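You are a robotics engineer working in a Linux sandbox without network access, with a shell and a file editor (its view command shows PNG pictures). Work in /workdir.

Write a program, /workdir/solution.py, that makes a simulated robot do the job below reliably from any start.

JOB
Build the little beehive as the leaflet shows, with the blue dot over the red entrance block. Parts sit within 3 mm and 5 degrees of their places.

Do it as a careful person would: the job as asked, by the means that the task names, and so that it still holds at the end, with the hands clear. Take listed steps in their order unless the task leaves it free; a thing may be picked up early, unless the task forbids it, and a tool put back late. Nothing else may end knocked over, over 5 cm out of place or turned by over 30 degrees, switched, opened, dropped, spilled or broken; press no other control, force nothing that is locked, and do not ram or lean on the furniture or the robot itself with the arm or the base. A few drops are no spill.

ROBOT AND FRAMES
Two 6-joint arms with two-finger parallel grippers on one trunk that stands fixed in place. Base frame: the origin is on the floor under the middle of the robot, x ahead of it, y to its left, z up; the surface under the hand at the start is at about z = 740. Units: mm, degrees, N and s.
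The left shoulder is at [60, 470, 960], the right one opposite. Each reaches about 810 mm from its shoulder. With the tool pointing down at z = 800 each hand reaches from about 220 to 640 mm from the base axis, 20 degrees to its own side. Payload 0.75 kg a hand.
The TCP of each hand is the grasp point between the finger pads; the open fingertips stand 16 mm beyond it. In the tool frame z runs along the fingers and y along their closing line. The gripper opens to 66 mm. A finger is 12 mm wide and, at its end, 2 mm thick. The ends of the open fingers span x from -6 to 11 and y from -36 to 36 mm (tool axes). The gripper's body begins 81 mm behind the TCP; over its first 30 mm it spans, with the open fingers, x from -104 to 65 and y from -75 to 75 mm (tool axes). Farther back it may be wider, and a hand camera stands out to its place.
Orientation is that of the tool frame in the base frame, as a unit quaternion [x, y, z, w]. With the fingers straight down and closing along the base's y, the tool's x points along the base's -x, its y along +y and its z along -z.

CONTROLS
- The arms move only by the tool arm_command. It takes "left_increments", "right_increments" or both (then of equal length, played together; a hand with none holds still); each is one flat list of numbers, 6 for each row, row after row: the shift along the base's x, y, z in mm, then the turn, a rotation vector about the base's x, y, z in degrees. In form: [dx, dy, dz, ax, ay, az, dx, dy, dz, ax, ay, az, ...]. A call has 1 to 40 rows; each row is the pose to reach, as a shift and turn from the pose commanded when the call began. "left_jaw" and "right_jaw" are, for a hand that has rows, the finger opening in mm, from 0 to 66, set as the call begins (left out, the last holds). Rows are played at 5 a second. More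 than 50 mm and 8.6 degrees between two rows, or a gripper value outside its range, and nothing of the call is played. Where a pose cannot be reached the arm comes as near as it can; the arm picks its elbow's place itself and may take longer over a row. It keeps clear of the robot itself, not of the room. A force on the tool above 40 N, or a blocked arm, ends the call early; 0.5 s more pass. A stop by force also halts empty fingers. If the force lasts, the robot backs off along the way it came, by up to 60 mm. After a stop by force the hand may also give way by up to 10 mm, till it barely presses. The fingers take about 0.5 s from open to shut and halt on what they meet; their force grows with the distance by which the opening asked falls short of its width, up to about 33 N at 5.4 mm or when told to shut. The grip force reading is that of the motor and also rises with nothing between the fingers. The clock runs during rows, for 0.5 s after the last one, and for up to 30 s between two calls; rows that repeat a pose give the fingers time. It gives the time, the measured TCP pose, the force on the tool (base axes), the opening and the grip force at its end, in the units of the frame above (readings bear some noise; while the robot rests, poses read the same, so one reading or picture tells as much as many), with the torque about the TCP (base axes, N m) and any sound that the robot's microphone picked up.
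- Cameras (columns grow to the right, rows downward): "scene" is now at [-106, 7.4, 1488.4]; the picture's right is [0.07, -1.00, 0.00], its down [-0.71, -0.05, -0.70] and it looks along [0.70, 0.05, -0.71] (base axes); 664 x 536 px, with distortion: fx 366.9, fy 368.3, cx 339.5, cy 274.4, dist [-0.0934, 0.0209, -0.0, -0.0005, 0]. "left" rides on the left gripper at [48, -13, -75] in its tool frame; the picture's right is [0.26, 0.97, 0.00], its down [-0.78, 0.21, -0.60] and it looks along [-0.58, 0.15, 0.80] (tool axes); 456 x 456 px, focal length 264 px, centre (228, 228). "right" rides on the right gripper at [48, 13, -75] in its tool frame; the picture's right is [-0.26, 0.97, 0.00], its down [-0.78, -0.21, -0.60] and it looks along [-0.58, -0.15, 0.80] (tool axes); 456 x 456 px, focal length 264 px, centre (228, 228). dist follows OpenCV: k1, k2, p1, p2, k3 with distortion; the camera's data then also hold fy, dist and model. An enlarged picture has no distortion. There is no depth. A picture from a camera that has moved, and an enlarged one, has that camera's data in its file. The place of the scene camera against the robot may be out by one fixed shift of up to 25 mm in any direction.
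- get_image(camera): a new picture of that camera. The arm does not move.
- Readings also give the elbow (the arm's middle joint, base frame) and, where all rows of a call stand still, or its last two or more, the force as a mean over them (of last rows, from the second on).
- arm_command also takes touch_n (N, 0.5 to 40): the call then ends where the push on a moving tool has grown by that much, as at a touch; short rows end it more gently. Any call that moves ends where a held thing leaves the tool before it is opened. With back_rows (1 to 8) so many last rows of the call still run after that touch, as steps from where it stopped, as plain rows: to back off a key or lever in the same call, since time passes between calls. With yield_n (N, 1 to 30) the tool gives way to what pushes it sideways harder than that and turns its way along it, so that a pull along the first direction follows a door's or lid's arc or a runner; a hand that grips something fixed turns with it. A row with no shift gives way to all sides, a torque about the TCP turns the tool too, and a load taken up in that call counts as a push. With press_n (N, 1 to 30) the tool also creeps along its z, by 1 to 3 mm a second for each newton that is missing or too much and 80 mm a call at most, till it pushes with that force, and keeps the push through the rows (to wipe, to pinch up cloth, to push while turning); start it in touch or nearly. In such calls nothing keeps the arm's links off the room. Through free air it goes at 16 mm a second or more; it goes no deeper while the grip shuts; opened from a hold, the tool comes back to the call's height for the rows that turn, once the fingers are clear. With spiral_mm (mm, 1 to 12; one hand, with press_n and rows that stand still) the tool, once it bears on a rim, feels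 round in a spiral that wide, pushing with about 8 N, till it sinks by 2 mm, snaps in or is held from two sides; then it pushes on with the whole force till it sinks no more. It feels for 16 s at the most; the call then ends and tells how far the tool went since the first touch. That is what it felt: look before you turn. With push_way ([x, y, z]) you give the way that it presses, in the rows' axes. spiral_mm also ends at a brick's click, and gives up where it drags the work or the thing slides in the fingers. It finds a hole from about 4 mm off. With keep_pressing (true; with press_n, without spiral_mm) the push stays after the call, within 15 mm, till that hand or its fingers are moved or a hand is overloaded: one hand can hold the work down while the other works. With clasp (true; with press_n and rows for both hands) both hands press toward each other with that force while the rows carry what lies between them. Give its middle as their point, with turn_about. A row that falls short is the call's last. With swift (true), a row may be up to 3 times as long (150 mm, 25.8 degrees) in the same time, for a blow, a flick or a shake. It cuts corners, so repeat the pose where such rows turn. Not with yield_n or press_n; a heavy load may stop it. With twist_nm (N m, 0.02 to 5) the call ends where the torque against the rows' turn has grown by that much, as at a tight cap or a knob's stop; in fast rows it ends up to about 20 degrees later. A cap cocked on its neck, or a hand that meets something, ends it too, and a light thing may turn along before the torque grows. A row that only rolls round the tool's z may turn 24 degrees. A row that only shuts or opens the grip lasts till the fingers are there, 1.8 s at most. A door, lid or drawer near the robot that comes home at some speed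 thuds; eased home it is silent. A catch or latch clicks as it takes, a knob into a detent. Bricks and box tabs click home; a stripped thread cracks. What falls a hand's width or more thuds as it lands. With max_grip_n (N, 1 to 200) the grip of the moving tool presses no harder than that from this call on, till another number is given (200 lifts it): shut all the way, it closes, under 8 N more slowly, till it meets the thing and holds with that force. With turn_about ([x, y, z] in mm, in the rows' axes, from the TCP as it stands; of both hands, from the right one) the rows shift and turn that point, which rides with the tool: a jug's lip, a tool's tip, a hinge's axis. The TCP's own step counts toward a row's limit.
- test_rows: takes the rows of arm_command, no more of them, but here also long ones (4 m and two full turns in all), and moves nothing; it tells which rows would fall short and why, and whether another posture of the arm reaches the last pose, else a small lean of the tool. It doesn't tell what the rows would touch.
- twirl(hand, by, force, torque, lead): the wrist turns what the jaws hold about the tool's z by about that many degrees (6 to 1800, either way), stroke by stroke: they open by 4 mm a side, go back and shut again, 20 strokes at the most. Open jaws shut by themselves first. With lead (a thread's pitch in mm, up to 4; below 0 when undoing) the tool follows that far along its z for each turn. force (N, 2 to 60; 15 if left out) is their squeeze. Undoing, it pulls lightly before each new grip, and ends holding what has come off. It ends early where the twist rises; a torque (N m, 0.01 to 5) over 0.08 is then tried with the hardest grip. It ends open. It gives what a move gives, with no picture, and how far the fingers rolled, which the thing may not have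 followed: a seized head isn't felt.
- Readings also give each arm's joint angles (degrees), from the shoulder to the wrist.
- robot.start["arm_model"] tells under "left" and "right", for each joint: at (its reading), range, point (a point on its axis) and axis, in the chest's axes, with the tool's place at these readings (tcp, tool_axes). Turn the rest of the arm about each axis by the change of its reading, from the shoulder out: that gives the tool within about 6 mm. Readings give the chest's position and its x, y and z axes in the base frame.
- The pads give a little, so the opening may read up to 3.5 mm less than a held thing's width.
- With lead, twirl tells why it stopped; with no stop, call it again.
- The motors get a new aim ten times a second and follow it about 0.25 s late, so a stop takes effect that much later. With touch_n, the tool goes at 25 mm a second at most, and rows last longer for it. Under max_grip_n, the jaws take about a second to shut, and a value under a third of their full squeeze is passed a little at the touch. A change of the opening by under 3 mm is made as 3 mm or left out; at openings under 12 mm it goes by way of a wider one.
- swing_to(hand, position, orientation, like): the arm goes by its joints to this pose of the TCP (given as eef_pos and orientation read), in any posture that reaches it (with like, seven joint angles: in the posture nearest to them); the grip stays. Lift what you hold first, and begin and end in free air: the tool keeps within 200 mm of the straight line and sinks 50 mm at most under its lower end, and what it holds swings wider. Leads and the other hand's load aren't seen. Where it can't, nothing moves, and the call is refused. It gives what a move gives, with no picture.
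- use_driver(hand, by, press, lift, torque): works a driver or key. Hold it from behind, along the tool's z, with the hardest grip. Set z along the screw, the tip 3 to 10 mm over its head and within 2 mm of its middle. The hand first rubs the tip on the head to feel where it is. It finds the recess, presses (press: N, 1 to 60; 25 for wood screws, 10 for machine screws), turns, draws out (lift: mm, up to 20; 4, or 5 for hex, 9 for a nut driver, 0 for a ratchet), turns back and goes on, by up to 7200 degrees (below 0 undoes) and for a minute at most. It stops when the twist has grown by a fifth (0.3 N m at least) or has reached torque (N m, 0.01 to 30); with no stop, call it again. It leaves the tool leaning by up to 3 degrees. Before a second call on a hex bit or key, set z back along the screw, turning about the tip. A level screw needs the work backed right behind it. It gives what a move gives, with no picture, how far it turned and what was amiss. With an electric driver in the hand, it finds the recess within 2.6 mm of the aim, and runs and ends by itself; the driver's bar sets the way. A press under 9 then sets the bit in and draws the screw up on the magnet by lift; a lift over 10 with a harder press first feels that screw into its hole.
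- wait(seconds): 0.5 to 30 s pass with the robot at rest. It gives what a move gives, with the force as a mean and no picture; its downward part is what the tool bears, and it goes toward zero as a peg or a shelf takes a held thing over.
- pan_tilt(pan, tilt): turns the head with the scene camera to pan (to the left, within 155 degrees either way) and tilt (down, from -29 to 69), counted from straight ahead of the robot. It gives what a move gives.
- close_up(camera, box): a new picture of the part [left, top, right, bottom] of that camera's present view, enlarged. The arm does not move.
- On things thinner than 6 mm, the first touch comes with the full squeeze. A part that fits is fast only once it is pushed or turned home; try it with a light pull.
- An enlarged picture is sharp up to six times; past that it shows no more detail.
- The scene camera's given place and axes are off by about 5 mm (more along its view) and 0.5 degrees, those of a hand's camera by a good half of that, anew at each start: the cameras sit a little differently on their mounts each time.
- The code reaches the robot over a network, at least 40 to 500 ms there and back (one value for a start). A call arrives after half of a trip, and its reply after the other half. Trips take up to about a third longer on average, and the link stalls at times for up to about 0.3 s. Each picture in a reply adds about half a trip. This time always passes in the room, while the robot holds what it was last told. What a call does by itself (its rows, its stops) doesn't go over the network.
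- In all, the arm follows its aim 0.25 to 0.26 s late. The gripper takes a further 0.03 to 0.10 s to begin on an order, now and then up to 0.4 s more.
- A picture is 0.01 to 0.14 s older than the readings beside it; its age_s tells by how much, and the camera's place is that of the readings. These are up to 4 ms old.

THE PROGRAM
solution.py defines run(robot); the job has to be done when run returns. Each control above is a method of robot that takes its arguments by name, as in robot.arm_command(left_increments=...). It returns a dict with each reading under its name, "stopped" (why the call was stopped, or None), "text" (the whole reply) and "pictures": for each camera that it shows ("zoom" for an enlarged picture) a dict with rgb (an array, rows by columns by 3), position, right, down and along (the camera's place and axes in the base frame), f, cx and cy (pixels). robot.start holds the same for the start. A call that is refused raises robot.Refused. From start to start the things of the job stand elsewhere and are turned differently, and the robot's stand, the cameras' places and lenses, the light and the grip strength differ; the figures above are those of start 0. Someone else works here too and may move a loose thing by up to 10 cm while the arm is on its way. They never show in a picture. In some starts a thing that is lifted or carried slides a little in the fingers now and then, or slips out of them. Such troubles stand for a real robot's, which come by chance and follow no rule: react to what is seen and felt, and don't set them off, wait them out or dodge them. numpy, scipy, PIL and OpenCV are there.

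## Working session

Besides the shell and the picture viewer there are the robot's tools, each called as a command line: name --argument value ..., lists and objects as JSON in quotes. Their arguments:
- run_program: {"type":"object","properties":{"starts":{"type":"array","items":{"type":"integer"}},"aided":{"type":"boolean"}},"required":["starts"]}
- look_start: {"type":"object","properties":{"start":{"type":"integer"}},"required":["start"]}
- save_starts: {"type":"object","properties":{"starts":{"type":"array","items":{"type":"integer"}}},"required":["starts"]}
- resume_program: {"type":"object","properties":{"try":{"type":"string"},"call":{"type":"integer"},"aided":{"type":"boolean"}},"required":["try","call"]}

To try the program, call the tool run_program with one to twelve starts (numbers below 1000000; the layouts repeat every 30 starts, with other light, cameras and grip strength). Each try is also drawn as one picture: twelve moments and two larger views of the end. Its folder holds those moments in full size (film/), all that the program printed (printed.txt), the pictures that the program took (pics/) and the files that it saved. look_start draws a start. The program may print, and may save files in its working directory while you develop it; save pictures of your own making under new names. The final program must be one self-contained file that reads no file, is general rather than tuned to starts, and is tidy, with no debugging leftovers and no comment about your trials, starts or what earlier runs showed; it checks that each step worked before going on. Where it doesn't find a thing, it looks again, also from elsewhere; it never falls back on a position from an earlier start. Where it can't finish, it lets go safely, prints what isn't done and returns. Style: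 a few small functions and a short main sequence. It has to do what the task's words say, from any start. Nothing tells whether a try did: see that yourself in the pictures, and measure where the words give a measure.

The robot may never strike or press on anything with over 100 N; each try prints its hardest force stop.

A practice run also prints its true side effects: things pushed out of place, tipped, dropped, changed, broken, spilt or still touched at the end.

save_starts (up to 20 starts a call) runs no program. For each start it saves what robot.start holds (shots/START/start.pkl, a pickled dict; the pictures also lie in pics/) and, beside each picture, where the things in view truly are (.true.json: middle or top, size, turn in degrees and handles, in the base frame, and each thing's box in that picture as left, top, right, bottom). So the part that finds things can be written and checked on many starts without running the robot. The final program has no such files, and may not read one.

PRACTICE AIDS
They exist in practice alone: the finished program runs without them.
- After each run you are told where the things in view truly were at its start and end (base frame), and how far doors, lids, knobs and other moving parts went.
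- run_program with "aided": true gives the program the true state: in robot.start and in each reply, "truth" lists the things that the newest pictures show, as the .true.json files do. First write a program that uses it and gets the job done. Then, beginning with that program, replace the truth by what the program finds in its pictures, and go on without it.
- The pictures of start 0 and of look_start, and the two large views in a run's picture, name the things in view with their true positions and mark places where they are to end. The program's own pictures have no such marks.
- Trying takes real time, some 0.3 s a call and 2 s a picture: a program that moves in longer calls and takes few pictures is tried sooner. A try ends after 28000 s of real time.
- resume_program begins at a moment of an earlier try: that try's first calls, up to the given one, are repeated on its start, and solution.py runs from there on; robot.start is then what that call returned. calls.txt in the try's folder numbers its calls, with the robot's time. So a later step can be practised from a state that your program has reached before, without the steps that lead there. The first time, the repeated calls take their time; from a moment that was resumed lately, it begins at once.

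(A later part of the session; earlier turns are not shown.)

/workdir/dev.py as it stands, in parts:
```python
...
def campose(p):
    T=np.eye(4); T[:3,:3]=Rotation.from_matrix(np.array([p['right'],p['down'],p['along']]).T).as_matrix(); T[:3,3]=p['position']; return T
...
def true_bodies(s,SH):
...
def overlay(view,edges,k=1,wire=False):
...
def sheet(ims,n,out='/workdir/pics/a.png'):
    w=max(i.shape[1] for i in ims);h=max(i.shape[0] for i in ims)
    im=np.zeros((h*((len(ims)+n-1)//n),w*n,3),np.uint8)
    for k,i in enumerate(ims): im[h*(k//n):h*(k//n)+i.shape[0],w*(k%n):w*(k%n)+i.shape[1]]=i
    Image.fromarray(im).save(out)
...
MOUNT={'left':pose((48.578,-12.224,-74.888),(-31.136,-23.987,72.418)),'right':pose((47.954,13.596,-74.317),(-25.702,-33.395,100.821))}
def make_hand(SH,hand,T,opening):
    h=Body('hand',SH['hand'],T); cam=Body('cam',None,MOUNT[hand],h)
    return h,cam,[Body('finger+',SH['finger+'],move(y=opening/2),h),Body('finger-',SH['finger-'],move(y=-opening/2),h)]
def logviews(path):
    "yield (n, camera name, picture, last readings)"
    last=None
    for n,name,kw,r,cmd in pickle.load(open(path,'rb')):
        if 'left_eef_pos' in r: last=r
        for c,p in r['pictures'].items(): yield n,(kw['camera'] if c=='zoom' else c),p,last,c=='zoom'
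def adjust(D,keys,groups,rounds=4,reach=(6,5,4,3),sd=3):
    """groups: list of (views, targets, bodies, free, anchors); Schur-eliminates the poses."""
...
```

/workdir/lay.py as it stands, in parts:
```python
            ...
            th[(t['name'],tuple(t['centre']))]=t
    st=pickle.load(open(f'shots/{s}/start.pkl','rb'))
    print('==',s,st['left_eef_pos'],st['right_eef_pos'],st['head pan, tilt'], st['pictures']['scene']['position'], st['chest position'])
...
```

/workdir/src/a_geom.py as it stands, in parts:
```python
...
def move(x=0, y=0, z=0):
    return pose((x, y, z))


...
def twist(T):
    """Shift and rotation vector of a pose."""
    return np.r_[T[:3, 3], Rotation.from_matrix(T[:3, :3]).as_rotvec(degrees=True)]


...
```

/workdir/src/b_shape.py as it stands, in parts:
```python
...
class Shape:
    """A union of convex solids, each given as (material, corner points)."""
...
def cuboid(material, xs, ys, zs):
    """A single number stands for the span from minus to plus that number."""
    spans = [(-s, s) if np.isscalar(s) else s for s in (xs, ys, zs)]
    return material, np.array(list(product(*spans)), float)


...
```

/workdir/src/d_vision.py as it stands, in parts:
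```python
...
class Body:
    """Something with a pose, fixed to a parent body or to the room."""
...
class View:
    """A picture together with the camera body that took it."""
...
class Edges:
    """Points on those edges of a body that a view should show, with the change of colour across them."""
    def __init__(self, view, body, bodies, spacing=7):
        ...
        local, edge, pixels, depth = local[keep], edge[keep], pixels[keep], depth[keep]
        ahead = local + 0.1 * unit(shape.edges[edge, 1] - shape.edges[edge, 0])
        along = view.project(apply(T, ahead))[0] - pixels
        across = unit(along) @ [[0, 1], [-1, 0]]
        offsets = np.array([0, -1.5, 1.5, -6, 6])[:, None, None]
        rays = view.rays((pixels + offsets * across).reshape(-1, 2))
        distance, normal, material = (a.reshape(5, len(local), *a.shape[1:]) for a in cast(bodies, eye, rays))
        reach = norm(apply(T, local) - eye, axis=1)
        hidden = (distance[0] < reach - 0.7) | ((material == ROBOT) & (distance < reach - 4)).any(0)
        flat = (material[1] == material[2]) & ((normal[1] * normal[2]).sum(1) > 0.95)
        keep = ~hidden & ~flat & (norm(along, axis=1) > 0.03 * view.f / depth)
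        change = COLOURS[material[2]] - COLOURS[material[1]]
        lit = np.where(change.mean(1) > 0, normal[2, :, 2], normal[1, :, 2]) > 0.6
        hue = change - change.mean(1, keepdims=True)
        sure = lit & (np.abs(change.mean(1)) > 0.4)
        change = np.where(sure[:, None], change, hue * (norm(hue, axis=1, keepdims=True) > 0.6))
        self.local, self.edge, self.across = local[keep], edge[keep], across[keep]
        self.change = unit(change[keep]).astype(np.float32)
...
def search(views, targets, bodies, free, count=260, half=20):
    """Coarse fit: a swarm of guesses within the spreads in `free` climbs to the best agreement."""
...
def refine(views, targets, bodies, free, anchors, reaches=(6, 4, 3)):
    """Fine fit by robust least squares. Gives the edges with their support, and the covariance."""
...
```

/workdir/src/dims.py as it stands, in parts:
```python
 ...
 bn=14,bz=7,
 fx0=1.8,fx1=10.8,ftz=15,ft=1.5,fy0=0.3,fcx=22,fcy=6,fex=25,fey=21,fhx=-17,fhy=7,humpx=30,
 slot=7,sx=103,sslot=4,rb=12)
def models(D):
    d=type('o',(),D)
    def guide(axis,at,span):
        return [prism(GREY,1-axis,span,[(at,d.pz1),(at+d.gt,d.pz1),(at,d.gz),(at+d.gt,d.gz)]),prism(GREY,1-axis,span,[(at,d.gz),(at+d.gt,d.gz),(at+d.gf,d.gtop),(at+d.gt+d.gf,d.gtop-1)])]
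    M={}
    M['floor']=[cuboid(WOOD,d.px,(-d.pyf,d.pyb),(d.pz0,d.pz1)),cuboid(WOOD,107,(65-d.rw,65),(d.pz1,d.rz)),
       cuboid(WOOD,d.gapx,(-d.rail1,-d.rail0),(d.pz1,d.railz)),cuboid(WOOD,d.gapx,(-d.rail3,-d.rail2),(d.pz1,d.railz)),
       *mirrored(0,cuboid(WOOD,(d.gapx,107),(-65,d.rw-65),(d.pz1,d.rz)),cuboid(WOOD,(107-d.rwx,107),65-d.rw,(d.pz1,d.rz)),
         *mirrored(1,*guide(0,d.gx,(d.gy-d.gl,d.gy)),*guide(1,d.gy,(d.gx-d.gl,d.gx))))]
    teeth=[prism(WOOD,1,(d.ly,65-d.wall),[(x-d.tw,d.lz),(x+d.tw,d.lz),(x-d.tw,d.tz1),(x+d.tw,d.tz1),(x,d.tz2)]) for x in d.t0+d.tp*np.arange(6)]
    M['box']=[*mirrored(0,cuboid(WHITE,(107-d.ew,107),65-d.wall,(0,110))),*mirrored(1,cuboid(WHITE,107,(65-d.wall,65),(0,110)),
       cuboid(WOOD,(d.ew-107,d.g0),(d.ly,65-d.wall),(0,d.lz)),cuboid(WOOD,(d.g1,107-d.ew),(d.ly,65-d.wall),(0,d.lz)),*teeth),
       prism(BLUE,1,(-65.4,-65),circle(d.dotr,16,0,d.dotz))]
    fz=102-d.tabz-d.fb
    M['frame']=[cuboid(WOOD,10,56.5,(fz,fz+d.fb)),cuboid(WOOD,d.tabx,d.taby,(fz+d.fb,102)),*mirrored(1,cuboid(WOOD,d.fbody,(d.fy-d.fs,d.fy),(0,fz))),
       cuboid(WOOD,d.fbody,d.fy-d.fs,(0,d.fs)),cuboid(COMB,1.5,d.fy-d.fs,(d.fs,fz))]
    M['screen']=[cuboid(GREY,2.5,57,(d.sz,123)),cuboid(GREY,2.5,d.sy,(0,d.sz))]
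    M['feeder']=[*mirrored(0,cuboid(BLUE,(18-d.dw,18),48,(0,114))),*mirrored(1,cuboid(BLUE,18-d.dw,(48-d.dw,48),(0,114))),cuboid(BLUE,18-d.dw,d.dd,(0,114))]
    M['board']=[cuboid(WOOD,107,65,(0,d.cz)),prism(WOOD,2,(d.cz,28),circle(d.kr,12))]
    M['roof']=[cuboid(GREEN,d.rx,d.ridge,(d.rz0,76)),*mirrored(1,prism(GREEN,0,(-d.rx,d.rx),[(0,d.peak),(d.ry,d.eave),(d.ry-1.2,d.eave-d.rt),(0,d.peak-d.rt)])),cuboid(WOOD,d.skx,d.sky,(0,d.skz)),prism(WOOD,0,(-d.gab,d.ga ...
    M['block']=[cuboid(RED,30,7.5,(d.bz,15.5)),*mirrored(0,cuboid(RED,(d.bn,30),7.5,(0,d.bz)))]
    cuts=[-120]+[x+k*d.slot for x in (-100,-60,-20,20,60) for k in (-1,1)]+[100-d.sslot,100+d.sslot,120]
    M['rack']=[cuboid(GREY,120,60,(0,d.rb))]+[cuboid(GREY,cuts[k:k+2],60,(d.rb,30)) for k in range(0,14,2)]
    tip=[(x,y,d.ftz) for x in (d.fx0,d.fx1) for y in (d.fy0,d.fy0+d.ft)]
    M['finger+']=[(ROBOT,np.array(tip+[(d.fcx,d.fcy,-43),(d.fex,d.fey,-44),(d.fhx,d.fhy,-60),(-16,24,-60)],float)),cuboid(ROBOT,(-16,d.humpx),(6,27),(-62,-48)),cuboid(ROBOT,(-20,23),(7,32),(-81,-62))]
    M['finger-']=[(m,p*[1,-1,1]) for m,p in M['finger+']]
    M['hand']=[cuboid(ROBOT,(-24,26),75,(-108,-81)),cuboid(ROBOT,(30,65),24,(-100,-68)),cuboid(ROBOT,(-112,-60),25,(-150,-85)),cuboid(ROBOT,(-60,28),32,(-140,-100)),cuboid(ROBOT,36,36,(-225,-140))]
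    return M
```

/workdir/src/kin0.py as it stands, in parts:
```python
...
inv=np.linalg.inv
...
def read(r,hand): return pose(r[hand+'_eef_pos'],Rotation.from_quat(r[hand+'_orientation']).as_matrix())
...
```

View /workdir/pics/a.png

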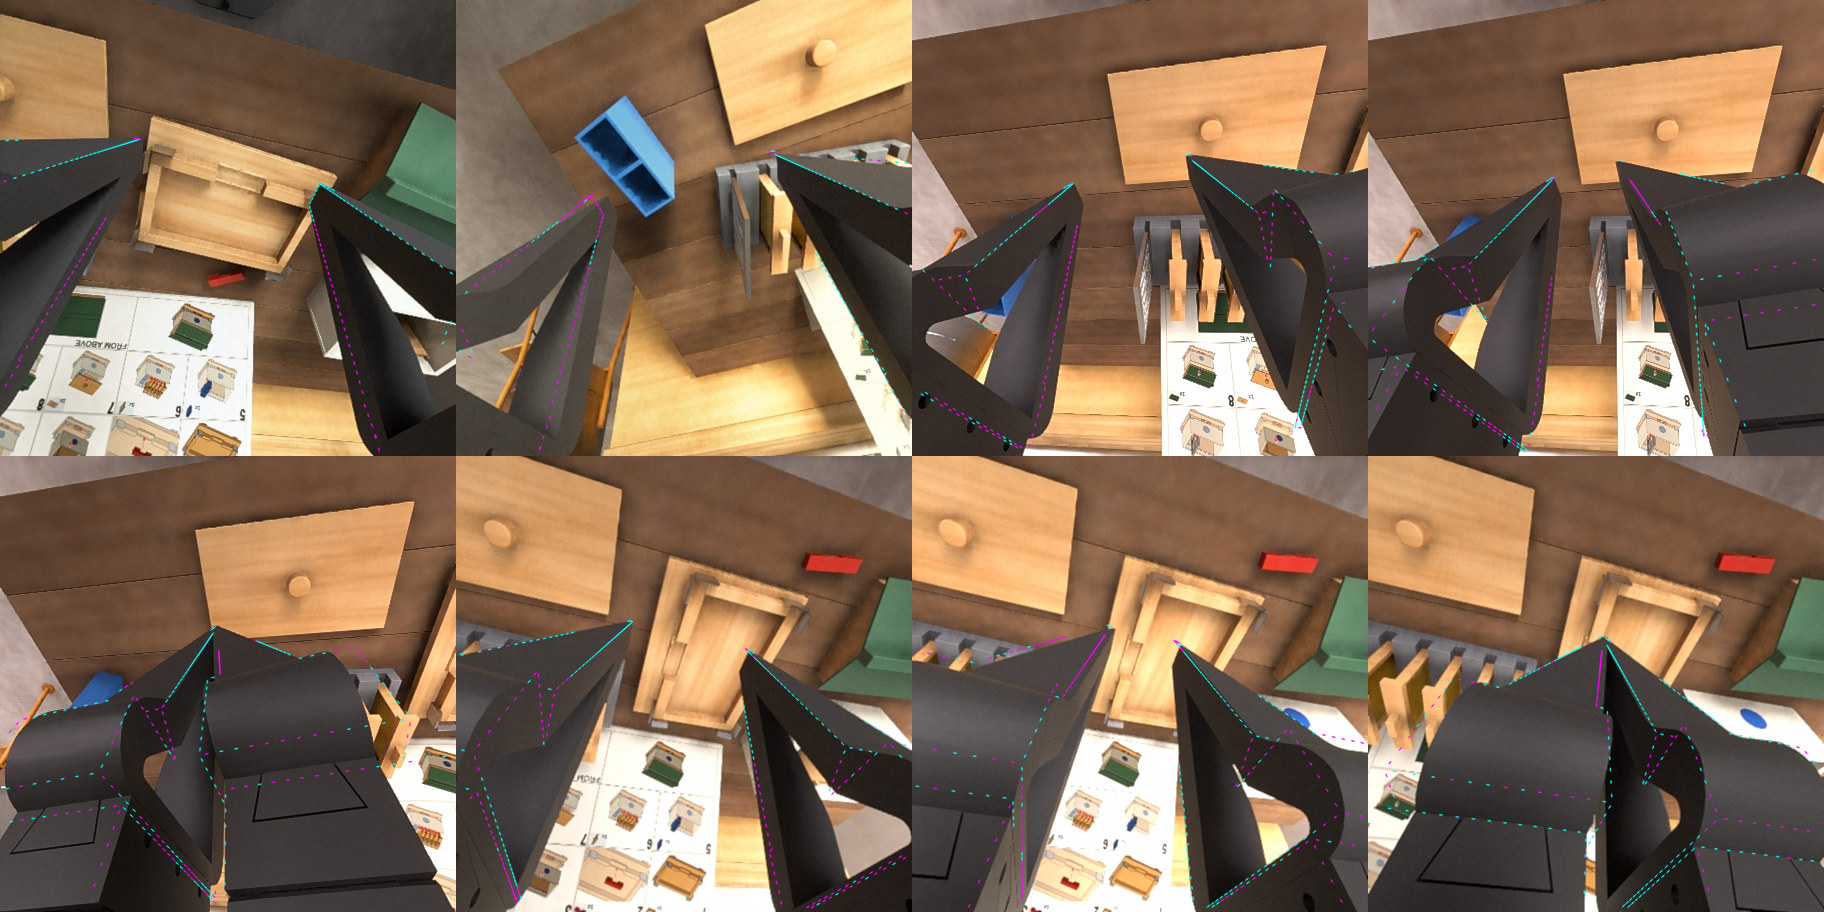

